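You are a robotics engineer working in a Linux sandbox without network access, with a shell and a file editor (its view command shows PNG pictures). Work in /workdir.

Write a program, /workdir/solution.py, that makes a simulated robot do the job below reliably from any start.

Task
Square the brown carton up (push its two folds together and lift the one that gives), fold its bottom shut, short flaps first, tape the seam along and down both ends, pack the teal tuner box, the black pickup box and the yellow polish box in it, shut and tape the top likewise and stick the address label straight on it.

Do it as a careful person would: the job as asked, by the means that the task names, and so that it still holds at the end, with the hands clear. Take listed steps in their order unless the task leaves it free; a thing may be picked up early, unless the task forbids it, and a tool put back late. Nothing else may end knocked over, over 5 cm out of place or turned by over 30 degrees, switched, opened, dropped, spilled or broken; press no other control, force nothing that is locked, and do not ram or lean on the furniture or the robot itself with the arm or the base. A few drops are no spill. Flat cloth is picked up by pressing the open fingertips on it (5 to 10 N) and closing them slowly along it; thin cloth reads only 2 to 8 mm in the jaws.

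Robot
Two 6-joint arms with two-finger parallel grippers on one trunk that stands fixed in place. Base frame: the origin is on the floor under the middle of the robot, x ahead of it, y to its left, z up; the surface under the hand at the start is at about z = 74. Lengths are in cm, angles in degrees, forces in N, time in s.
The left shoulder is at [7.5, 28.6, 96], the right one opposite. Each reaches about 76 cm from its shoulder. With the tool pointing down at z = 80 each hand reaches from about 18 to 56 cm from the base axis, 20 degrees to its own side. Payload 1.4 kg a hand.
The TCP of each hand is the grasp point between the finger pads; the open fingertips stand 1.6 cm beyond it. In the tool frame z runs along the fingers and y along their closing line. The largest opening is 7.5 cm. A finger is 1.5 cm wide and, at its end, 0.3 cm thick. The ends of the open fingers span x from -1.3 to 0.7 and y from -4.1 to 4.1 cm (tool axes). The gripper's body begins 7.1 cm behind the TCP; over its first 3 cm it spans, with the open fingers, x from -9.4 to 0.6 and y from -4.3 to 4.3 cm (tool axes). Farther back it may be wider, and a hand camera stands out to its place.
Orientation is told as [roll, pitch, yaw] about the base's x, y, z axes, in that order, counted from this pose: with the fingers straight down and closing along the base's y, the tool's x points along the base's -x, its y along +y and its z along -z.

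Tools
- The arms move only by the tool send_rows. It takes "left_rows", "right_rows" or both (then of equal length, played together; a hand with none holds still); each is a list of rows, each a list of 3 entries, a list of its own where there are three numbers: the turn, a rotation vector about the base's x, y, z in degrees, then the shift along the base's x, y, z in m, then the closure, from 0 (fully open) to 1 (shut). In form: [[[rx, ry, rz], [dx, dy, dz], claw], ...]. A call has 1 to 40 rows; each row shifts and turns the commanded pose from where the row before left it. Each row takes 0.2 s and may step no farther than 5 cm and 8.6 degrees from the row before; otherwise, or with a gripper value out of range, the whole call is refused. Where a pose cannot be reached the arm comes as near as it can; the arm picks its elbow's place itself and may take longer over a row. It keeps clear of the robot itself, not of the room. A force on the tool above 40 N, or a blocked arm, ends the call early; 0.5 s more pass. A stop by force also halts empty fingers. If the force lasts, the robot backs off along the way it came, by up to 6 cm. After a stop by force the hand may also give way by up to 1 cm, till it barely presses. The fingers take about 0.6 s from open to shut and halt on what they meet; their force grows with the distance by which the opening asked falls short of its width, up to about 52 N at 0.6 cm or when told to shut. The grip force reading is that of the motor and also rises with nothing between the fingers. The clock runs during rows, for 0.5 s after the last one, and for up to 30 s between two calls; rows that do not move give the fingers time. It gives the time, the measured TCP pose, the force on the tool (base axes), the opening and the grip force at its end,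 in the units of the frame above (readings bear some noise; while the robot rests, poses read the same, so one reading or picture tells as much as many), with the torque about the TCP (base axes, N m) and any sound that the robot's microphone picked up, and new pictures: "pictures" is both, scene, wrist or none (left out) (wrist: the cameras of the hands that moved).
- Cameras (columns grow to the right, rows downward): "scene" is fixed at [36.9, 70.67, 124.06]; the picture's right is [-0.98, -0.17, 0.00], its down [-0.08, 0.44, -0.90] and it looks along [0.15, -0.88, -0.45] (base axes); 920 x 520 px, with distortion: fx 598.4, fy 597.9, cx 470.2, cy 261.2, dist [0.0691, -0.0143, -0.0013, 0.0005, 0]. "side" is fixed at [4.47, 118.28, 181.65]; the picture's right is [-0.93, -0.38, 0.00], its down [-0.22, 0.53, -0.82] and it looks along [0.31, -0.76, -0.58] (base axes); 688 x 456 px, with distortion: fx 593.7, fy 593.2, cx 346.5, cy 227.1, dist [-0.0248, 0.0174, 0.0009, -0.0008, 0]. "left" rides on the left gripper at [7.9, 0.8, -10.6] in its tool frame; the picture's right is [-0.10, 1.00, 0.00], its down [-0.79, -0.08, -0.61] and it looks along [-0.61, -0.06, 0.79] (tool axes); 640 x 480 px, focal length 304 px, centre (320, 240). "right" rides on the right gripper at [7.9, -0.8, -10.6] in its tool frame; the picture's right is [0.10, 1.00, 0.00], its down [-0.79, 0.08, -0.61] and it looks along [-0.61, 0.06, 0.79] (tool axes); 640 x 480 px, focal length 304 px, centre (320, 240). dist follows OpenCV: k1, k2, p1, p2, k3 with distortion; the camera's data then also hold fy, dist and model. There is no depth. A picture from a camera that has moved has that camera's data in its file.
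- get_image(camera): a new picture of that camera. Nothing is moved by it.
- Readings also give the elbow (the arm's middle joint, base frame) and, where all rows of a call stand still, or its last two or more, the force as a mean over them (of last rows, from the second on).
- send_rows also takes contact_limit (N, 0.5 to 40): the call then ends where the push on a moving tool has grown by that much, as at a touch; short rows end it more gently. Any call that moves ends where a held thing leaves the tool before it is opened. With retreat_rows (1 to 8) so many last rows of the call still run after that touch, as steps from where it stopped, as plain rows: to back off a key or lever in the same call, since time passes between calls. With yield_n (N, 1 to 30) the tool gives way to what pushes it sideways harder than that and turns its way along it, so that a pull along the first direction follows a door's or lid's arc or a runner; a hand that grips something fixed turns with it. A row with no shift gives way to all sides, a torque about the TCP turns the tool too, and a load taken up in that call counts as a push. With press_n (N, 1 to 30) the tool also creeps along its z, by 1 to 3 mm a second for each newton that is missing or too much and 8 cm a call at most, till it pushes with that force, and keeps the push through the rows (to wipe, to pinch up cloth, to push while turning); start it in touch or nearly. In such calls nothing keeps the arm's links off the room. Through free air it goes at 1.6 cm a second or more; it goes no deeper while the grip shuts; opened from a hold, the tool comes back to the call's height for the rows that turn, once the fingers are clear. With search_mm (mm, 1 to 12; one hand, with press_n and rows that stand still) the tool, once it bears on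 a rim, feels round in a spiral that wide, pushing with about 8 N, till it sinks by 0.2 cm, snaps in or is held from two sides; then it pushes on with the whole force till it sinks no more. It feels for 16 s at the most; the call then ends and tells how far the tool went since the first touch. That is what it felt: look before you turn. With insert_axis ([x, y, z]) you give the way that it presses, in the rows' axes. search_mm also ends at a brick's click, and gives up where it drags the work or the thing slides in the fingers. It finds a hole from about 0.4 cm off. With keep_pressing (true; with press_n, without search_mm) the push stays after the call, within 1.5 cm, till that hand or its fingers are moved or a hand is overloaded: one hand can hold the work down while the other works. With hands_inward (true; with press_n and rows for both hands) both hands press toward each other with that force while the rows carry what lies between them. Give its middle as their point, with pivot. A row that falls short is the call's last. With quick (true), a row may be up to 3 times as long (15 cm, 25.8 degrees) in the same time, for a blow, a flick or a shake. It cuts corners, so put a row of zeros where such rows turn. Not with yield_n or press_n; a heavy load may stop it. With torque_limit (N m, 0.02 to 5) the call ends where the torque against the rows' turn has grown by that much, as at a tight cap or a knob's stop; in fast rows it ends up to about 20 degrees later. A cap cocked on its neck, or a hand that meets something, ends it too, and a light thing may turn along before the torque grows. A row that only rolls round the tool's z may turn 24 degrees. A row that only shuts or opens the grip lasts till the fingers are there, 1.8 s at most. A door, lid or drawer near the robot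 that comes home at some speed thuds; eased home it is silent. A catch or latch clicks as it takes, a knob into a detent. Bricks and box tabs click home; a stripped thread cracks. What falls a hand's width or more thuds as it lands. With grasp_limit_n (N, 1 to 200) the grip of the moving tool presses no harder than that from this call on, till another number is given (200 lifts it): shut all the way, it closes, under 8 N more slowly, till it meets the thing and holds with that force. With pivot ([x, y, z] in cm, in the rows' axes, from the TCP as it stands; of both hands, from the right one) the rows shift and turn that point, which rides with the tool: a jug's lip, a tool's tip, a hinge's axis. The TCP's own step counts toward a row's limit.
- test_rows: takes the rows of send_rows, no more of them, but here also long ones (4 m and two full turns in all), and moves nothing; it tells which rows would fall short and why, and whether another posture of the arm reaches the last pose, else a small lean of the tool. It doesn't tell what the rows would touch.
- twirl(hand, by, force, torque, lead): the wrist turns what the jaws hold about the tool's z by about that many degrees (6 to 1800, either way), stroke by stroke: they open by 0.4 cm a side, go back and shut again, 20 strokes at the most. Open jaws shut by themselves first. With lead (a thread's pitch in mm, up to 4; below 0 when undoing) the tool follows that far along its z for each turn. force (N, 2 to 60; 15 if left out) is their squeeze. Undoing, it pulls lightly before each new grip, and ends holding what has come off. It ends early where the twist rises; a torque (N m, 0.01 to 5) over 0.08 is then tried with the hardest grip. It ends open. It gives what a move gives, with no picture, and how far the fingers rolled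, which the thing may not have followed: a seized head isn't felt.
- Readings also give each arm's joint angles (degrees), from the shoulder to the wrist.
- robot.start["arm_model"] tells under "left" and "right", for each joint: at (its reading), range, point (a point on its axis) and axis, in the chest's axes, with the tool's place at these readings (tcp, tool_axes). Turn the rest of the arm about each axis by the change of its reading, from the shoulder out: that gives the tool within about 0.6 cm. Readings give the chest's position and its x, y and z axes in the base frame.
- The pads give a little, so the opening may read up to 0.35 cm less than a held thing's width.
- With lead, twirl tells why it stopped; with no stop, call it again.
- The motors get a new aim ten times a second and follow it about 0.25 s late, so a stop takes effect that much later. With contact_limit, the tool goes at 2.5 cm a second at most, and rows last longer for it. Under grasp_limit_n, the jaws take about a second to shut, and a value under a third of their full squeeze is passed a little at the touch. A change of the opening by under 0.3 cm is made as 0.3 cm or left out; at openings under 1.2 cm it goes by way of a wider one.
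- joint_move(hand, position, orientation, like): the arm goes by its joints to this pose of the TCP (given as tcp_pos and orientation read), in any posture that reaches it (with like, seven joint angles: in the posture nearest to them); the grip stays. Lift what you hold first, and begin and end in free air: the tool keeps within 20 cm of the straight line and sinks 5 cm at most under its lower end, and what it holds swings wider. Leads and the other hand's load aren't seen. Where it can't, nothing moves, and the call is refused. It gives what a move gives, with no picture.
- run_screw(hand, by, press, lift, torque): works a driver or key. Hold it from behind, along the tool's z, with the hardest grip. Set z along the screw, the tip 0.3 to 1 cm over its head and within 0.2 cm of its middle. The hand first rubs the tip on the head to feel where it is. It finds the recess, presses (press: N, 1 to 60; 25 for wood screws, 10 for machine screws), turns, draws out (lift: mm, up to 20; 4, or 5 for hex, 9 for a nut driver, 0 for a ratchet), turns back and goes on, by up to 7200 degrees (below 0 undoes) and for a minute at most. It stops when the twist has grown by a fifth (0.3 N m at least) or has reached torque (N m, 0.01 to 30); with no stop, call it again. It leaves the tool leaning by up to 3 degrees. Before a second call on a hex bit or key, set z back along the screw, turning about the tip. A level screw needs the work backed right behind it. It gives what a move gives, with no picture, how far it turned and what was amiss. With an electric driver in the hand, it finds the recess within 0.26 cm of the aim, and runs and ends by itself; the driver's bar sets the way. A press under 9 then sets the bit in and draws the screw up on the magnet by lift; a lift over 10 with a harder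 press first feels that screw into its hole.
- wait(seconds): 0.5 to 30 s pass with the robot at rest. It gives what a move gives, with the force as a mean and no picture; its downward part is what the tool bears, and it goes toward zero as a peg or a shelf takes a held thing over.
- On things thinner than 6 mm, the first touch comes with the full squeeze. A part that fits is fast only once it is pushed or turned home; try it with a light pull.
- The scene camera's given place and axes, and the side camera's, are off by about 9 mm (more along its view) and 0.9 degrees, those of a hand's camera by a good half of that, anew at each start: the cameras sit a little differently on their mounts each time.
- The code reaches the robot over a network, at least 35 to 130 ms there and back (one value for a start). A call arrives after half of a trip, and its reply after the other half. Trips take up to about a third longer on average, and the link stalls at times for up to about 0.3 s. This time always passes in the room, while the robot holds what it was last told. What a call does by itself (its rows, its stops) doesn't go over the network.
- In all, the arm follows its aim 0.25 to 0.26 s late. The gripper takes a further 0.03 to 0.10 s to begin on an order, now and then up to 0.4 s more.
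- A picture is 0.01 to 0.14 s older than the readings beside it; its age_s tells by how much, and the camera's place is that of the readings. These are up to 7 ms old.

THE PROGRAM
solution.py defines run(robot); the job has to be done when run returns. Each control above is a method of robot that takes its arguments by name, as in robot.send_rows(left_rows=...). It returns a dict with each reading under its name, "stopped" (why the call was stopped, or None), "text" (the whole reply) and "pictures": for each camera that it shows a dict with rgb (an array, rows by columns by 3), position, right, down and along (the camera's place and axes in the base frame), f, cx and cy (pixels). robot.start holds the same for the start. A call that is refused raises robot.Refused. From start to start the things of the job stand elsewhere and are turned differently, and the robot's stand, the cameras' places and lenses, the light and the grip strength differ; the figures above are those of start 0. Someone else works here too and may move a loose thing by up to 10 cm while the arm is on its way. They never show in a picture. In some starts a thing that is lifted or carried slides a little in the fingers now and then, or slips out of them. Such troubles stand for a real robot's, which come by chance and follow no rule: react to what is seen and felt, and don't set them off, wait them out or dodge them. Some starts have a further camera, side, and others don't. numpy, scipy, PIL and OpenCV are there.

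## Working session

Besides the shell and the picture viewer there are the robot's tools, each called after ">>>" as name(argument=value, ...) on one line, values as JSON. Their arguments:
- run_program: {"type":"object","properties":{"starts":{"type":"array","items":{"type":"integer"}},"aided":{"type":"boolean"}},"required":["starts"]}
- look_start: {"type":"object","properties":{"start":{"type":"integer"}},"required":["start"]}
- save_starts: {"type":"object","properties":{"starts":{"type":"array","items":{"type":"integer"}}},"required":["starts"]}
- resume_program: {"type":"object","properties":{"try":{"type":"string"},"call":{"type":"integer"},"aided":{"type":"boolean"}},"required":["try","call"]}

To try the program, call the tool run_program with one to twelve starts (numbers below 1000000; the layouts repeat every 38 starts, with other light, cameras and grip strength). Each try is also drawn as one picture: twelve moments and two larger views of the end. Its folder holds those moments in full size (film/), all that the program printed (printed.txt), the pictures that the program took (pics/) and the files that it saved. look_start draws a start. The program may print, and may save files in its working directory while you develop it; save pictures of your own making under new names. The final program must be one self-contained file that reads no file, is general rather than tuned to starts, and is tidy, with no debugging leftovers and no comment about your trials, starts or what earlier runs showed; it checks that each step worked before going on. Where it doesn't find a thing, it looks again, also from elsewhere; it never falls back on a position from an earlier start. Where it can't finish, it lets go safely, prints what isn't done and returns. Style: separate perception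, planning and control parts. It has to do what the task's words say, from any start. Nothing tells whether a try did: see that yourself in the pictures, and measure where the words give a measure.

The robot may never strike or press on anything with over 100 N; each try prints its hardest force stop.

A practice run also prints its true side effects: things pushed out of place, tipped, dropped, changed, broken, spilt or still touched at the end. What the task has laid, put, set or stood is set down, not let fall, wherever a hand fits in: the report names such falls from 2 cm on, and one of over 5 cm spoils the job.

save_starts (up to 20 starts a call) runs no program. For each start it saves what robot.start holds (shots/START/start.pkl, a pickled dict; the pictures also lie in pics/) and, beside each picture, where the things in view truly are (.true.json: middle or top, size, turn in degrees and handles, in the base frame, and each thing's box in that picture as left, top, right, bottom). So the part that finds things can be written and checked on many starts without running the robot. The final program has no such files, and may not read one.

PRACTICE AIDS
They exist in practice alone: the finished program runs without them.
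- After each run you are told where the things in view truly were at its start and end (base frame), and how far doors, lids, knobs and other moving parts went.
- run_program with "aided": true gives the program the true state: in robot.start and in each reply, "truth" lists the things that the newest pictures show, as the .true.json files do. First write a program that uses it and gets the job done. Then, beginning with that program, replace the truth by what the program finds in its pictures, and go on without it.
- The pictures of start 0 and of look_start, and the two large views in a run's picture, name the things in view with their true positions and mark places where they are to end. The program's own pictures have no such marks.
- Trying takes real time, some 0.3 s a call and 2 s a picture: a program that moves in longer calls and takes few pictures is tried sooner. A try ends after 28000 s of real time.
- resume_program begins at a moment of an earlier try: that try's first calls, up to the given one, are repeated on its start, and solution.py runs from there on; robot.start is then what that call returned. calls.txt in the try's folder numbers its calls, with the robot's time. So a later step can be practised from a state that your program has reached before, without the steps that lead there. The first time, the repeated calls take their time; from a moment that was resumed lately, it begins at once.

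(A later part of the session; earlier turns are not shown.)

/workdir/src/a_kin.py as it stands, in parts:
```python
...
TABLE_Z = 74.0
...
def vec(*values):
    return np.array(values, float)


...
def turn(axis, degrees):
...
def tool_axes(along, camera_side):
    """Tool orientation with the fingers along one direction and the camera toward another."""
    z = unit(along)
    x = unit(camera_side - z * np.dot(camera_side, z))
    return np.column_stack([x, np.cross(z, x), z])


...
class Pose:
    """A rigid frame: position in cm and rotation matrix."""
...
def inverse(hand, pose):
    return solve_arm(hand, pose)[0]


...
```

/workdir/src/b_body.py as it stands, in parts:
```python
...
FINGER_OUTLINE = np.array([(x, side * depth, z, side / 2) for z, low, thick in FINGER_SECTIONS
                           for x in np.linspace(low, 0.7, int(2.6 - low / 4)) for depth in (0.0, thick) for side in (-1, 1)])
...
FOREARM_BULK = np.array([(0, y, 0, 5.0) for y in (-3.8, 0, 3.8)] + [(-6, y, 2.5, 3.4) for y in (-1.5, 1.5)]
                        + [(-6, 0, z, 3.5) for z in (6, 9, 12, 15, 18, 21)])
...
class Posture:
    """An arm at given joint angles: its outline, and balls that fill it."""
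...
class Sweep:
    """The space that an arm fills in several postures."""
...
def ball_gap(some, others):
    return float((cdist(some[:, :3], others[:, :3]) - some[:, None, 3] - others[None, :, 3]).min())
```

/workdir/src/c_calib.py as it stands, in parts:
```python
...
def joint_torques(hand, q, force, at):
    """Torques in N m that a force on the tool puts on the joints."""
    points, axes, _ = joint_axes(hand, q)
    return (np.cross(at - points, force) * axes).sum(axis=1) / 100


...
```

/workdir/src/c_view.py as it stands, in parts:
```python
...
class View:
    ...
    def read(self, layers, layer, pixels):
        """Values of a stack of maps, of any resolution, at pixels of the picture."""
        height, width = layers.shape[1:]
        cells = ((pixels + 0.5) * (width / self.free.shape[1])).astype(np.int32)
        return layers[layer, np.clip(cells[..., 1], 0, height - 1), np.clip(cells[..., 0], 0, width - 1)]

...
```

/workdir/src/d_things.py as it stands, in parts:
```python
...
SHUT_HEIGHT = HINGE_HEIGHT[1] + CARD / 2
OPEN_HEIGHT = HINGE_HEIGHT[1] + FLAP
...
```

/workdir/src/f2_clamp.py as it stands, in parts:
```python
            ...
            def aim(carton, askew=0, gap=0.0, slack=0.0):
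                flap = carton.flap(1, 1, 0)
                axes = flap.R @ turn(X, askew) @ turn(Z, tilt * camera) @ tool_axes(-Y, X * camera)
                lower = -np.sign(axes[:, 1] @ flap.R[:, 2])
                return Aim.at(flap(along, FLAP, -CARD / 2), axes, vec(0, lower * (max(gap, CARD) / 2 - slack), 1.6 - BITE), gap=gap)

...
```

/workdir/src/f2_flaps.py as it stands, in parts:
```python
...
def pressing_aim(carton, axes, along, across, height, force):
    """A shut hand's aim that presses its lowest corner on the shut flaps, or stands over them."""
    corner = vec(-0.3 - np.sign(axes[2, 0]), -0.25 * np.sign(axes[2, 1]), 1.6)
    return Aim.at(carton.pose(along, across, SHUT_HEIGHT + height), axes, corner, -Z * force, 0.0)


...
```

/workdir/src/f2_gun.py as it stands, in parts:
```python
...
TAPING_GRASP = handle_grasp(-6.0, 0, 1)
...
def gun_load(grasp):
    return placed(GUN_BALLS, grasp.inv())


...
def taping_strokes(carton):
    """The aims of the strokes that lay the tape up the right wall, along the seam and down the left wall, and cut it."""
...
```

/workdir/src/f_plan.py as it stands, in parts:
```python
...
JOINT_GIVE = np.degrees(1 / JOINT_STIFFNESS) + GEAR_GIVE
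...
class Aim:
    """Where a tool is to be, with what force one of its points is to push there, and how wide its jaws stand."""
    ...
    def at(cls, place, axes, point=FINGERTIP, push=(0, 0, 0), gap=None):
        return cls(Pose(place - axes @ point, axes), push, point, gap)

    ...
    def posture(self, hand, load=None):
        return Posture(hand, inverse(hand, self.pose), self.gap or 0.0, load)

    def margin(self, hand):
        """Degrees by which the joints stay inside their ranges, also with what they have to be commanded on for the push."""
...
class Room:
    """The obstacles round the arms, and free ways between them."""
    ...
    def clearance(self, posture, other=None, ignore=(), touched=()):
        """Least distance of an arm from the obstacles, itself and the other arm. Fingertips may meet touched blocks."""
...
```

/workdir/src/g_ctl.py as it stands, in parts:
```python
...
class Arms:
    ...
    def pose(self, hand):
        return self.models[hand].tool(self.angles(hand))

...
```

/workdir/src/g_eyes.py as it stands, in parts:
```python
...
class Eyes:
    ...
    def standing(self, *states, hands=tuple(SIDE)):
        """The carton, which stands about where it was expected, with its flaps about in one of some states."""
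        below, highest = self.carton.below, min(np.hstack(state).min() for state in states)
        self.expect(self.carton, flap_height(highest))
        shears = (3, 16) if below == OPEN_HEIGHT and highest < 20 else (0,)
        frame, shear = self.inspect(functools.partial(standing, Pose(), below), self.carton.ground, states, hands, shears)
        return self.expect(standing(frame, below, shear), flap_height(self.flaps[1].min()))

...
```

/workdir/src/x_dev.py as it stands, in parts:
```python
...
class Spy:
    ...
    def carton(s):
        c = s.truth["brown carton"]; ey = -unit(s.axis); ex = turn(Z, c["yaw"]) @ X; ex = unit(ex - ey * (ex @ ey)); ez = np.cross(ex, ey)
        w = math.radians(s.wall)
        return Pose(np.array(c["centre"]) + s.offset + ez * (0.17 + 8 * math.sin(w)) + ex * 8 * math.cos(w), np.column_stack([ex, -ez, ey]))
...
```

```bash
cd /workdir && cat > /tmp/t1.py <<'E'
exec(open('/workdir/dev.py').read())
room=Room()
def led(aim,hand,load=None):
    q=inverse(hand,aim.pose); return Posture(hand,q+joint_torques(hand,q,aim.push,aim.place)*JOINT_GIVE,aim.gap or 0,load)
def two(carton,along,alpha,lean,cam,gap,height=0,force=15):
    R=carton.pose.R@turn(Z,alpha)
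    axes=R@turn(Y,lean)@tool_axes(-Z,X*cam)
    corner=vec(-0.3-np.sign(round(axes[2,0],3)),0,1.6)
    return Aim.at(carton.pose(along,0,SHUT_HEIGHT+height),axes,corner,-Z*force,gap)
for x,y,h in ((41,2,38),(43.5,-1,38),(38.5,2,43),(38.5,5,43)):
  for below in (OPEN_HEIGHT,SHUT_HEIGHT):
    c=standing(Pose((x,y,TABLE_Z),turn(Z,h)),below); S=taping_strokes(c); L=gun_load(TAPING_GRASP)
    early=Sweep([p for n in ("near","up","over") for a in S[n] for p in (a.posture("left",L),led(a,"left",L))])
    res=[]
    for along,alpha,lean,cam in itertools.product((0,3,6),range(-60,61,15),range(-50,51,10),(1,-1)):
        a=two(c,along,alpha,lean,cam,4.0); m=a.margin("right")
        if m<3: continue
        g=min(ball_gap(p.bulk,early.bulk) for p in (a.posture("right"),led(a,"right")))
        res.append((round(min(g,m/3,room.clearance(a.posture("right"))),1),round(g,1),round(m),along,alpha,lean,cam))
    res.sort(reverse=True); print((x,y,h),below)
    for al in (0,15,30,45,60): print('  ',al,[r for r in res if abs(r[4])==al][:3])
    res=[]
    for along,swing,roll,rise in itertools.product((1,3,5),(95,80,65,50),(0,-15),(2,9)):
        a=pressing_aim(c,c.pose.R @ turn(Z, swing) @ turn(Y, rise - roll / 6) @ turn(X, roll) @ tool_axes(X - Z, X + Z), along,3.9,0,15); m=a.margin("right")
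        if m<3: continue
        g=min(ball_gap(p.bulk,early.bulk) for p in (a.posture("right"),led(a,"right")))
        res.append((round(min(g,m/3),1),round(g,1),round(m),along,swing,roll,rise))
    res.sort(reverse=True); print('   fin',[[r for r in res if r[-1]==k][:2] for k in (2,9)])
E
OMP_NUM_THREADS=1 python3 /tmp/t1.py | sed 's/np.float64//g; s/[()]//g'
```

```text
41, 2, 38 13.2
   0 [-4.1, -4.1, 9, 3, 0, -20, -1, -4.2, -4.2, 23, 0, 0, -20, -1, -4.5, -4.5, 63, 6, 0, -50, -1]
   15 [-3.0, -3.0, 62, 6, 15, -50, -1, -3.3, -3.3, 40, 6, 15, -40, -1, -3.5, -3.5, 71, 3, 15, -50, -1]
   30 [-1.2, -1.2, 55, 6, 30, -50, -1, -1.8, -1.8, 34, 6, 30, -40, -1, -1.9, -1.9, 64, 3, 30, -50, -1]
   45 [0.8, 0.8, 42, 6, 45, -50, -1, 0.0, 0.0, 52, 3, 45, -50, -1, -0.5, -0.5, 38, 3, 45, -40, -1]
   60 [1.7, 1.7, 23, 6, 60, -50, -1, 1.6, 1.6, 36, 3, 60, -50, -1, 1.3, 1.8, 4, 3, 60, -40, 1]
   fin [[1.6, 1.6, 26, 3, 80, -15, 2, 1.4, 1.9, 4, 5, 65, 0, 2], [1.2, 1.2, 27, 3, 80, -15, 9, 1.0, 1.0, 5, 3, 65, 0, 9]]
41, 2, 38 5.27
   0 [-4.0, -4.0, 10, 6, 0, -20, -1, -4.1, -4.1, 56, 6, 0, -40, -1, -4.1, -4.1, 25, 3, 0, -20, -1]
   15 [-3.0, -3.0, 71, 6, 15, -50, -1, -3.0, -3.0, 54, 6, 15, -40, -1, -3.4, -3.4, 32, 6, 15, -30, -1]
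   30 [-1.2, -1.2, 64, 6, 30, -50, -1, -1.6, -1.6, 49, 6, 30, -40, -1, -2.1, -2.1, 64, 3, 30, -50, -1]
   45 [1.2, 1.2, 52, 6, 45, -50, -1, -0.2, -0.2, 52, 3, 45, -50, -1, -0.2, -0.2, 39, 6, 45, -40, -1]
   60 [2.2, 2.2, 36, 6, 60, -50, -1, 1.4, 1.4, 43, 3, 60, -50, -1, 1.3, 1.6, 4, 3, 60, -40, 1]
   fin [[1.4, 1.9, 4, 5, 65, 0, 2, 1.4, 1.4, 26, 5, 80, -15, 2], [1.4, 1.4, 4, 5, 65, 0, 9, 1.3, 1.3, 27, 3, 80, -15, 9]]
43.5, -1, 38 13.2
   0 [-4.7, -4.7, 10, 3, 0, -20, -1, -4.8, -4.8, 23, 0, 0, -20, -1, -4.9, -4.9, 64, 6, 0, -50, -1]
   15 [-3.4, -3.4, 61, 6, 15, -50, -1, -3.7, -3.7, 39, 6, -15, -40, -1, -3.9, -3.9, 61, 6, -15, -50, -1]
   30 [-1.8, -1.8, 60, 3, 30, -50, -1, -1.9, -1.9, 52, 6, 30, -50, -1, -2.4, -2.4, 54, 0, 30, -40, -1]
   45 [-0.2, -0.2, 49, 3, 45, -50, -1, -0.5, -0.5, 37, 6, 45, -50, -1, -1.3, -1.3, 45, 0, 45, -40, -1]
   60 [2.0, 2.0, 10, 3, 60, -50, 1, 1.8, 1.8, 10, 3, 60, -40, 1, 1.6, 1.6, 9, 3, 60, -30, 1]
   fin [[1.0, 1.0, 11, 3, 65, 0, 2, 0.9, 0.9, 30, 3, 80, -15, 2], [0.0, 0.0, 10, 3, 65, 0, 9, -0.1, -0.1, 28, 3, 80, -15, 9]]
43.5, -1, 38 5.27
   0 [-4.5, -4.5, 56, 6, 0, -40, -1, -4.6, -4.6, 33, 6, 0, -30, -1, -4.6, -4.6, 17, 0, 0, -10, -1]
   15 [-3.4, -3.4, 72, 6, 15, -50, -1, -3.5, -3.5, 53, 6, -15, -40, -1, -3.6, -3.6, 53, 6, 15, -40, -1]
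   30 [-1.7, -1.7, 60, 6, 30, -50, -1, -2.0, -2.0, 60, 3, 30, -50, -1, -2.5, -2.5, 66, 0, 30, -40, -1]
   45 [0.0, 0.0, 49, 6, 45, -50, -1, -0.1, -0.1, 49, 3, 45, -50, -1, -1.3, -1.3, 49, 3, 45, -40, -1]
   60 [1.9, 1.9, 9, 3, 60, -30, 1, 1.8, 1.8, 10, 3, 60, -50, 1, 1.6, 1.6, 10, 3, 60, -40, 1]
   fin [[1.1, 1.1, 33, 3, 80, -15, 2, 0.9, 0.9, 11, 3, 65, 0, 2], [0.5, 0.5, 10, 3, 65, 0, 9, 0.4, 0.4, 32, 3, 80, -15, 9]]
38.5, 2, 43 13.2
   0 [-4.6, -4.6, 18, 3, 0, -20, -1, -4.6, -4.6, 10, 0, 0, -10, -1, -4.6, -4.6, 4, 6, 0, -20, -1]
   15 [-3.3, -3.3, 69, 6, 15, -50, -1, -3.8, -3.8, 67, 3, 15, -50, -1, -3.8, -3.8, 47, 6, 15, -40, -1]
   30 [-1.6, -1.6, 61, 6, 30, -50, -1, -1.8, -1.8, 61, 3, 30, -50, -1, -2.3, -2.3, 41, 6, 30, -40, -1]
   45 [0.1, 0.1, 50, 3, 45, -50, -1, 0.1, 0.1, 47, 6, 45, -50, -1, -1.0, -1.0, 44, 3, 45, -40, -1]
   60 [2.0, 2.0, 9, 3, 60, -50, 1, 2.0, 2.0, 7, 3, 60, -30, 1, 1.8, 1.8, 8, 3, 60, -40, 1]
   fin [[1.2, 1.2, 31, 3, 80, -15, 2, 1.0, 1.0, 9, 3, 65, 0, 2], [0.5, 0.5, 30, 3, 80, -15, 9, 0.5, 0.5, 18, 1, 80, 0, 9]]
38.5, 2, 43 5.27
   0 [-4.3, -4.3, 9, 0, 0, 0, -1, -4.4, -4.4, 64, 6, 0, -40, -1, -4.5, -4.5, 47, 0, 0, -20, -1]
   15 [-3.3, -3.3, 66, 6, 15, -50, -1, -3.4, -3.4, 62, 6, 15, -40, -1, -3.8, -3.8, 58, 3, 15, -50, -1]
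   30 [-1.5, -1.5, 62, 6, 30, -50, -1, -2.0, -2.0, 61, 3, 30, -50, -1, -2.1, -2.1, 56, 6, 30, -40, -1]
   45 [0.5, 0.5, 50, 6, 45, -50, -1, -0.1, -0.1, 50, 3, 45, -50, -1, -1.0, -1.0, 58, 3, 45, -40, -1]
   60 [1.9, 1.9, 7, 3, 60, -30, 1, 1.8, 1.8, 9, 3, 60, -50, 1, 1.8, 1.8, 7, 6, 60, -40, 1]
   fin [[1.2, 1.2, 31, 3, 80, -15, 2, 0.9, 0.9, 9, 3, 65, 0, 2], [0.9, 0.9, 9, 3, 65, 0, 9, 0.8, 0.8, 30, 3, 80, -15, 9]]
38.5, 5, 43 13.2
   0 [-4.3, -4.3, 21, 0, 0, -20, -1, -4.5, -4.5, 8, 3, 0, -20, -1, -4.6, -4.6, 62, 6, 0, -50, -1]
   15 [-3.1, -3.1, 60, 6, 15, -50, -1, -3.4, -3.4, 38, 6, 15, -40, -1, -3.5, -3.5, 72, 3, 15, -50, -1]
   30 [-1.3, -1.3, 53, 6, 30, -50, -1, -1.8, -1.8, 33, 6, 30, -40, -1, -1.9, -1.9, 64, 3, 30, -50, -1]
   45 [0.7, 0.7, 40, 6, 45, -50, -1, 0.0, 0.0, 52, 3, 45, -50, -1, -0.6, -0.6, 36, 3, 45, -40, -1]
   60 [1.6, 1.6, 34, 3, 60, -50, -1, 1.4, 1.8, 4, 3, 60, -40, 1, 1.4, 1.4, 21, 6, 60, -50, -1]
   fin [[1.6, 1.6, 27, 3, 80, -15, 2, 1.5, 1.8, 5, 5, 65, 0, 2], [1.1, 1.1, 27, 3, 80, -15, 9, 1.0, 1.0, 5, 3, 65, 0, 9]]
38.5, 5, 43 5.27
   0 [-3.9, -3.9, 9, 6, 0, -20, -1, -4.1, -4.1, 15, 0, 0, -10, -1, -4.2, -4.2, 54, 6, 0, -40, -1]
   15 [-3.0, -3.0, 53, 6, 15, -40, -1, -3.1, -3.1, 72, 6, 15, -50, -1, -3.4, -3.4, 31, 6, 15, -30, -1]
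   30 [-1.3, -1.3, 64, 6, 30, -50, -1, -1.6, -1.6, 47, 6, 30, -40, -1, -2.1, -2.1, 64, 3, 30, -50, -1]
   45 [1.1, 1.1, 52, 6, 45, -50, -1, -0.2, -0.2, 52, 3, 45, -50, -1, -0.3, -0.3, 51, 3, 45, -40, -1]
   60 [2.2, 2.2, 34, 6, 60, -50, -1, 1.4, 1.6, 4, 3, 60, -40, 1, 1.4, 1.4, 43, 3, 60, -50, -1]
   fin [[1.5, 1.9, 5, 5, 65, 0, 2, 1.5, 1.5, 27, 3, 80, -15, 2], [1.4, 1.4, 5, 5, 65, 0, 9, 1.3, 1.3, 27, 3, 80, -15, 9]]
```

```bash
cd /workdir && cat > /tmp/t2.py <<'E'
exec(open('/tmp/t1.py').read().split('for x,y,h in')[0])
def names(p,load):
    n=len(FINGER_OUTLINE); return ['fing']*n+[f'hand{k}' for k in range(5)]+[f'gun{k}' for k in range(0 if load is None else len(load))]+[f'fore{k}' for k in range(len(FOREARM_BULK))]+[f'wr{k}' for k in range(5)]+[f'up{k}' for k in range(9)]
def worst(p,pl,q,ql):
    D=cdist(p.bulk[:,:3],q.bulk[:,:3])-p.bulk[:,None,3]-q.bulk[None,:,3]; i,j=np.unravel_index(D.argmin(),D.shape); return f"{D.min():.1f}:{names(p,pl)[i]}/{names(q,ql)[j]}"
L=gun_load(TAPING_GRASP)
for x,y,h in ((43.5,-1,38),(41,2,38),(43.5,2,33),(43.5,-1,30)):
    c=standing(Pose((x,y,TABLE_Z),turn(Z,h)),OPEN_HEIGHT); S=taping_strokes(c)
    print((x,y,h),'left margins',[round(a.margin('left')) for s in S.values() for a in s])
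    for tag,a in (('fin3,80,-15,9',pressing_aim(c,c.pose.R @ turn(Z, 80) @ turn(Y, 9+2.5) @ turn(X, -15) @ tool_axes(X - Z, X + Z), 3,3.9,0,15)),
      ('fin6,95,0,9',pressing_aim(c,c.pose.R @ turn(Z, 95) @ turn(Y, 9) @ tool_axes(X - Z, X + Z), 6,3.9,0,15)),
      ('two6,45,-50',two(c,6,45,-50,-1,4)),('two6,60,-50',two(c,6,60,-50,-1,4)),('two6,45,-65',two(c,6,45,-65,-1,4)),('two8,45,-60',two(c,8,45,-60,-1,4))):
        print(' ',tag,round(a.margin('right')),inverse('right',a.pose).round(),[worst(a.posture('right'),None,led(b,'left',L),L) for b in (S['near'][0],S['up'][0],S['up'][1],*S['over'][1:])])
E
OMP_NUM_THREADS=1 python3 /tmp/t2.py | sed "s/np.float64//g; s/[()']//g"; sed -n 1,60p src/a_kin.py | grep -n "JOINT_LOW\|WRIST\|UPPER\|FORE\|TOOL_" 
```

```text
43.5, -1, 38 left margins [47, 46, 46, 46, 53, 53, 60, 60, 56, 56, 62, 46, 39, 39, 32, 35, 32, 32, 36, 41, 37]
  fin3,80,-15,9 28 [28. 42. 67. 58. 56. 86.] [0.5:fore6/gun16, 1.1:fore7/gun16, 1.0:fore7/gun17, 0.1:fore7/fing, 0.6:fore7/fing, 0.6:fore7/gun16, 1.5:fore9/gun16]
  fin6,95,0,9 -28 [28. 68. 24. 99. 55. 72.] [-4.2:fore2/gun20, 0.9:fore5/gun17, -1.7:fore2/gun7, -5.8:fore2/gun4, -5.2:fore2/gun4, -2.3:fore2/gun6, 0.1:fore2/gun6]
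  two6,45,-50 37 [ 28.  35.  76.  34.  51. -42.] [0.4:fore7/gun16, 0.9:fore8/gun16, 0.5:fore8/gun17, -0.2:fore8/fing, 0.1:fore8/fing, 0.1:fore8/gun16, 0.9:fore10/gun16]
  two6,60,-50 17 [ 27.  46.  55.  57.  44. -62.] [1.0:fore5/gun16, 1.7:fore7/gun16, 1.4:fore7/gun17, 0.4:fore6/fing, 0.9:fore7/fing, 0.9:fore7/gun16, 1.9:fore9/gun16]
  two6,45,-65 37 [ 24.  30.  94.   7.  39. -35.] [1.5:fore7/gun16, 2.8:fore9/gun16, 2.7:fore9/fing, 1.5:fore8/fing, 2.2:fore9/gun8, 2.8:fore9/gun17, 3.2:wr0/fing]
  two8,45,-60 42 [ 26.  36.  82.  19.  44. -37.] [1.0:fore7/gun16, 1.6:fore8/gun16, 1.8:fore8/gun17, 0.6:fore7/fing, 1.3:fore8/fing, 1.5:fore8/gun16, 2.7:fore10/gun17]
41, 2, 38 left margins [40, 39, 38, 38, 45, 45, 53, 53, 49, 49, 55, 43, 35, 35, 32, 32, 28, 28, 32, 37, 34]
  fin3,80,-15,9 27 [32. 40. 72. 53. 57. 91.] [1.8:fore6/gun16, 2.0:fore8/gun16, 2.0:fore8/gun17, 1.2:fore7/fing, 1.5:fore8/fing, 1.5:fore8/gun16, 2.2:fore9/gun16]
  fin6,95,0,9 -23 [32. 68. 24. 96. 55. 77.] [-3.2:fore2/gun20, 1.4:fore2/gun6, -1.4:fore2/gun6, -5.1:fore2/gun4, -4.7:fore2/gun4, -1.3:fore2/gun6, 0.8:fore2/gun6]
  two6,45,-50 42 [ 33.  33.  80.  29.  54. -37.] [1.6:fore7/gun16, 1.7:fore9/gun16, 1.6:fore8/gun16, 0.8:fore8/fing, 1.0:fore9/fing, 1.0:fore9/gun16, 1.6:fore10/gun16]
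  two6,60,-50 23 [ 31.  43.  63.  50.  45. -56.] [2.5:fore6/gun16, 2.9:fore7/gun16, 2.5:fore7/gun16, 2.0:fore7/fing, 2.1:fore7/fing, 2.2:fore7/gun16, 2.5:fore9/gun16]
  two6,45,-65 41 [ 29.  28.  98.   1.  43. -30.] [2.9:fore7/gun16, 3.4:wr0/fing, 3.5:fore10/fing, 2.7:fore8/fing, 2.7:wr0/gun10, 3.8:fore9/gun17, 3.7:wr0/fing]
  two8,45,-60 45 [ 31.  34.  86.  14.  47. -33.] [2.3:fore7/gun16, 2.7:fore8/gun16, 2.7:fore9/fing, 1.9:fore7/fing, 2.4:fore9/fing, 2.6:fore8/gun16, 3.2:wr0/fing]
43.5, 2, 33 left margins [38, 38, 38, 38, 45, 45, 53, 54, 50, 51, 51, 37, 31, 31, 19, 23, 25, 25, 29, 33, 30]
  fin3,80,-15,9 23 [31. 43. 67. 53. 58. 95.] [2.6:fore6/gun16, 2.7:fore8/gun16, 2.8:fore8/gun18, 2.0:fore7/fing, 2.1:fore8/fing, 2.2:fore8/gun16, 2.8:fore9/gun17]
  fin6,95,0,9 -29 [30. 68. 24. 94. 54. 80.] [-1.9:fore2/gun8, 2.0:fore2/gun6, 0.1:fore2/gun6, -4.1:fore2/gun4, -2.6:fore2/gun4, 0.1:fore2/gun6, 2.2:fore2/gun6]
  two6,45,-50 36 [ 32.  36.  75.  29.  56. -34.] [2.4:fore7/gun16, 2.3:fore9/gun16, 2.4:fore9/gun17, 1.6:fore8/fing, 1.7:fore9/fing, 1.7:fore9/gun16, 1.8:wr0/gun17]
  two6,60,-50 19 [ 30.  46.  58.  49.  47. -52.] [3.3:fore6/gun16, 3.6:fore8/gun16, 3.5:fore8/gun17, 2.5:fore2/gun6, 2.8:fore8/fing, 2.8:fore8/gun16, 3.2:fore9/gun16]
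  two6,45,-65 44 [ 28.  31.  95.  -0.  46. -27.] [3.9:fore8/gun17, 3.7:wr0/fing, 3.7:fing/gun21, 3.6:fore8/fing, 2.9:wr0/gun10, 4.3:wr0/fing, 4.1:wr0/fing]
  two8,45,-60 45 [ 29.  36.  82.  13.  50. -30.] [3.2:fore7/gun16, 3.6:fore9/gun17, 3.2:fore9/fing, 2.8:fore8/fing, 3.1:fore9/fing, 3.4:fore9/gun17, 3.4:wr0/fing]
43.5, -1, 30 left margins [42, 42, 42, 41, 48, 48, 56, 57, 53, 55, 51, 39, 29, 28, 12, 15, 18, 22, 25, 34, 28]
  fin3,80,-15,9 23 [28. 38. 75. 49. 58. 95.] [2.8:fore6/gun16, 2.7:fore8/gun16, 2.8:fore8/gun17, 2.0:fore7/fing, 2.1:fore8/fing, 2.1:fore8/gun16, 2.7:fore9/gun16]
  fin6,95,0,9 -20 [27. 68. 24. 95. 54. 80.] [-2.2:fore2/gun20, 1.0:fore2/gun6, -1.4:fore2/gun6, -3.8:fore2/gun4, -3.7:fore2/gun4, -0.5:fore2/gun6, 1.0:fore2/gun6]
  two6,45,-50 45 [ 28.  32.  82.  26.  56. -34.] [2.5:fore7/gun16, 2.3:fore9/gun16, 2.3:fore9/gun17, 1.6:fore8/fing, 1.6:fore9/fing, 1.6:fore9/gun16, 1.8:wr0/gun17]
  two6,60,-50 27 [ 27.  40.  67.  45.  47. -52.] [3.6:fore6/gun16, 3.7:fore8/gun16, 3.5:fore8/gun17, 2.8:fore7/fing, 2.8:fore8/fing, 2.8:fore8/gun16, 3.1:fore9/gun16]
  two6,45,-65 44 [ 25.  27. 101.  -2.  46. -27.] [3.8:fore7/gun16, 3.6:wr0/fing, 3.6:fing/gun21, 3.5:fore8/fing, 2.9:wr0/gun10, 4.3:wr0/fing, 4.0:wr0/fing]
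  two8,45,-60 47 [ 26.  32.  89.  10.  49. -30.] [3.2:fore7/gun16, 3.6:fore8/gun16, 3.2:fore9/fing, 2.8:fore8/fing, 3.0:fore9/fing, 3.4:fore9/gun17, 3.4:wr0/fing]
15:TOOL_DOWN = np.diag([-1.0, 1.0, -1.0])
46:    return Rotation.from_euler("xyz", rpy, degrees=True).as_matrix() @ TOOL_DOWN
50:    return Rotation.from_matrix(R @ TOOL_DOWN).as_euler("xyz", degrees=True)
```

```bash
cd /workdir && for s in 2 6 14 21 1 29 8; do echo "-- $s"; grep -A1 "after near_flap\|after hold_down" runs/078_start$s/log.txt | grep TRUE | head -2; grep -B3 "== tape" runs/078_start$s/log.txt | grep SEEN; done; cat src/g_eyes.py
```

```text
-- 2
   TRUE [41.4 -1.6 87.1] 33.0 up 180 wall 89.6 B [87, 86, 42, 34] T [0, 0, 1, 1]
   TRUE [42.1 -2.7 87. ] 33.0 up 179 wall 89.8 B [90, 90, 90, 79] T [0, 0, -1, 12]
   SEEN [41.3 -2.  87.2] 33.3 shear 0 [87 84 42 33] agree 0.27 views 2 cpu 1.88
-- 6
   TRUE [42.3 -0.9 87.1] 36.0 up 180 wall 89.8 B [86, 86, 39, 33] T [1, 0, 1, 1]
   TRUE [43.4 -2.4 87. ] 36.0 up 179 wall 90.0 B [90, 90, 90, 75] T [1, 0, -3, 15]
   SEEN [42.2 -0.9 87.2] 35.9 shear 0 [87 87 39 33] agree 0.24 views 2 cpu 1.99
-- 14
   TRUE [42.3 -0.1 87.1] 35.0 up 180 wall 89.8 B [86, 86, 40, 34] T [0, 0, 1, 0]
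   TRUE [43.5 -1.8 86.9] 35.0 up 179 wall 89.8 B [90, 90, 90, 75] T [0, 0, -3, 16]
   SEEN [42.3 -0.3 87.2] 34.9 shear 0 [87 87 42 33] agree 0.25 views 2 cpu 1.61
-- 21
   TRUE [37.6  2.6 87.1] 40.0 up 180 wall 89.7 B [86, 86, 41, 35] T [0, 0, 1, 1]
   TRUE [39.  1. 87.] 40.0 up 179 wall 89.8 B [90, 90, 88, 75] T [0, 0, -2, 16]
   SEEN [37.5  2.5 87.2] 40.2 shear 0 [87 87 42 36] agree 0.27 views 2 cpu 1.9
-- 1
   TRUE [40.7 -1.  87.1] 37.0 up 180 wall 89.6 B [87, 86, 41, 34] T [1, 0, 1, 1]
   TRUE [41.9 -2.8 86.9] 37.0 up 179 wall 89.9 B [90, 90, 90, 75] T [1, 0, -3, 16]
   SEEN [40.6 -1.1 87.2] 36.9 shear 0 [87 84 42 33] agree 0.23 views 2 cpu 1.31
-- 29
   TRUE [41.9 -0.6 87.1] 37.0 up 180 wall 89.7 B [87, 86, 41, 32] T [1, 0, 1, 1]
   TRUE [43.2 -2.5 86.9] 37.0 up 179 wall 90.0 B [90, 90, 87, 72] T [1, 0, -3, 17]
   SEEN [41.9 -0.5 87.2] 36.5 shear 1 [87 87 42 33] agree 0.31 views 2 cpu 2.04
-- 8
   TRUE [41.8 -3.5 87.1] 34.0 up 180 wall 89.6 B [87, 86, 41, 32] T [0, 0, 1, 1]
   TRUE [43.3 -5.6 86.9] 34.0 up 179 wall 89.8 B [90, 90, 90, 74] T [0, 0, -3, 18]
   SEEN [41.9 -3.7 87.2] 33.0 shear 1 [84 84 42 33] agree 0.26 views 2 cpu 1.27


# ---------------------------------------------------------------- control: looking

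SURVEY = ((34, -30, 100, -10, -5, 40), (36, -28, 104, -30, 15, 70), (48, -12, 98, 10, -25, 60), (28, -6, 90, -30, -15, 80),
          (42, -4, 96, 0, -45, 15), (44, -26, 98, 0, -35, -10), (34, -12, 104, 0, -18, 0), (32, -2, 96, 10, -20, -55),
          (34, 0, 108, 20, 10, -65), (36, -24, 90, 30, 15, -90), (32, -28, 106, 20, 0, -90), (42, -22, 106, 10, -20, -40))
UNSEEN = [Block(Pose((60, 0, TABLE_Z + 4)), (200, 200, 10)), Block(Pose((50, -62, 100)), (200, 40, 200)),
          Block(Pose((50, 0, TABLE_Z), turn(Y, 24)) @ Pose((10, 0, 14)), (20, 200, 30))]
SIGHT = unit(vec(0, -0.3, 1))


def mirrored(hand, x, y, z, roll, pitch, yaw, gap=None):
    """An aim that is given for the right hand, for either hand."""
    s = -SIDE[hand]
    return Aim(Pose((x, s * y, z), from_rpy((s * roll, pitch, s * yaw))), gap=gap)


REST = {hand: mirrored(hand, 30, -32, 104, 0, -20, 0) for hand in SIDE}


def sight_options(hand, mount, target, distance, heading, drop, gap, here):
    """Ways to get a target into the free part of the hand's picture, seen about along a heading and from a height angle."""
    upright = tool_axes(SIGHT, X).T
    for swing, more, roll, back in itertools.product((0, -20, 20, -40, 40, -60, 60), (0, 12, -12, 25), range(-90, 91, 30), (0, 5)):
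        way = turn(Z, heading + swing) @ turn(Y, drop + more) @ X
        axes = tool_axes(way, turn(Z, heading + swing) @ Y) @ turn(Z, roll) @ upright
        pose = Pose(target - way * (distance + back), axes) @ mount.inv()
        yield abs(swing) / 50 + abs(more) / 25 + back / 10 + here.gap(pose)[1] / 200, [Aim(pose, gap=gap)]


class Eyes:
    """Takes pictures with the hands' cameras and keeps track of where the things are."""

    def __init__(self, arms):
        self.arms, self.room = arms, arms.room
        self.places, self.table, self.carton, self.flaps, self.views = {}, None, None, None, []

    def survey(self):
        """Looks over the table from many sides, learns the arms' errors from the pictures and finds the things."""
        arms, views = self.arms, []
        self.room.blocks["surroundings"] = UNSEEN
        for hand in SIDE:
            arms.travel(hand, REST[hand])
        for hand in SIDE:
            for spot in SURVEY:
                arms.travel(hand, mirrored(hand, *spot, FULL_GAP))
                views.append(arms.look(hand, slack=31))
            arms.travel(hand, REST[hand])
        arms.recalibrate(calibrate(views, match_features(views)))
        self.table = find_table(views)
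        for name, thing in THINGS.items():
            self.note(name, find(thing, views, self.table) or self.seek(name))
        self.room.bound(self.table, find_leaflet(views, self.table), self.places[GUN])

    def note(self, name, pose):
        self.places[name] = pose
        self.room.put(name, pose)
        return pose

    def forget(self, name):
        self.places.pop(name, None)
        self.room.blocks.pop(name, None)

    def screens(self, *shown):
        return self.room.obstacles(("table", "surroundings", *shown))

    def look_at(self, hand, target, distance, heading=None, drop=52):
        """A view of a place; unless a heading is given, from the hand's own side."""
        arms = self.arms
        heading = Pose(R=tool_axes(Z, target - arm_base(hand))).yaw if heading is None else heading
        options = sight_options(hand, arms.models[hand].mount, target, distance, heading, drop, arms.opening[hand], arms.pose(hand))
        aims = self.room.choose(hand, sorted(options, key=lambda option: option[0]), arms.posture(OTHER[hand]), arms.load[hand], least=2.0, enough=2.6)
        arms.travel(hand, aims[0])
        return arms.look(hand)

    def seek(self, name):
        """Looks over the whole table for a thing, with whichever hands are free to."""
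        views = []
        hands = sorted(SIDE, key=lambda hand: (hand == "left") != (name == GUN))
        for hand in (hand for hand in hands if self.arms.aim[hand].push @ Z > -1):
            for x, y in ((35, 32), (55, 28), (45, 5), (30, 12)):
                try:
                    views.append(self.look_at(hand, vec(x, SIDE[hand] * y, TABLE_Z), 34))
                except Trouble:
                    continue
            self.arms.travel(hand, REST[hand])
            pose = find(THINGS[name], views, self.table, self.screens(name)) if views else None
            if pose:
                return pose
        raise Trouble(f"the {name} is not to be seen")

    def locate(self, name, views):
        """Where a thing lies now: near where it was, as some views show, or else wherever further looks find it."""
        thing, last = THINGS[name], self.places[name]
        fit = Fit(thing.shape, views, self.screens(name))
        pose = fit.search(last, 1, 5)
        if fit.agreement(pose)[0] > 1.25 * SOUND_FIT:
            return self.note(name, pose)
        hand = views[0].hand
        wider = [self.look_at(hand, last.p, 32, heading) for heading in (None, 60 * SIDE[hand])]
        return self.note(name, find(thing, views + wider, self.table, self.screens(name)) or self.seek(name))

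    def stays(self, name, *hands):
        """Whether a thing still lies where it was, as the hands see it from where they are."""
        last, before = self.places[name], [self.arms.aim[hand] for hand in hands]
        shift, spin = last.gap(self.locate(name, [self.arms.look(hand) for hand in hands]))
        if shift > 0.9 or spin > 4:
            return False
        self.note(name, last)
        for hand, aim in zip(hands, before):
            if aim is not self.arms.aim[hand]:
                self.arms.travel(hand, aim)
        return True

    def refresh(self, name, hand):
        """Looks at a thing that a hand has just let go of."""
        self.locate(name, [self.arms.look(hand)])

    def inspect(self, build, guess, states=(UPRIGHT,), hands=tuple(SIDE), shears=(3, 16)):
        """Looks at the opened carton, which build makes for a shear in a level frame. Returns that frame and the shear."""
        middle, views = (guess @ build(0).pose).p, []
        for distance, heading, reach, swing in ((36, 50, 3, 10), (42, 10, 12, 40)):
            views += [self.look_at(hand, middle, distance, -SIDE[hand] * heading) for hand in hands]
            pose, shear, self.flaps, agreement = fit_carton(build, guess, views, states, self.screens(CARTON), reach, swing, shears)
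            if agreement > SOUND_CARTON:
                self.views = views
                return pose, shear
        raise Trouble("the carton is not as it should be")

    def expect(self, carton, above=OPEN_HEIGHT):
        self.places.pop(CARTON, None)
        self.carton, self.room.blocks[CARTON] = carton, [carton.hull(above)]
        return carton

    def tube(self, middle):
        """The level frame under the middle of the lying carton, and its shear."""
        self.expect(lying(middle))
        middle, shear = self.inspect(functools.partial(lying, Pose()), middle, shears=(4, 18, 32))
        self.expect(lying(middle, shear))
        return middle, shear

    def standing(self, *states, hands=tuple(SIDE)):
        """The carton, which stands about where it was expected, with its flaps about in one of some states."""
        below, highest = self.carton.below, min(np.hstack(state).min() for state in states)
        self.expect(self.carton, flap_height(highest))
        shears = (3, 16) if below == OPEN_HEIGHT and highest < 20 else (0,)
        frame, shear = self.inspect(functools.partial(standing, Pose(), below), self.carton.ground, states, hands, shears)
        return self.expect(standing(frame, below, shear), flap_height(self.flaps[1].min()))

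    def tape(self):
        """For each place on the tape's track, whether there is tape on it."""
        carton = self.standing(SHUT, HALF_SHUT)
        views = self.views + [self.look_at(hand, carton.pose(9 * SIDE[hand], 0, 3), 26, carton.pose.yaw + swing, 45)
                              for hand, swing in (("right", 20), ("left", -130))]
        return np.array([tape_contrast(place, views) > TAPE_CONTRAST for place in tape_places(carton)])
```

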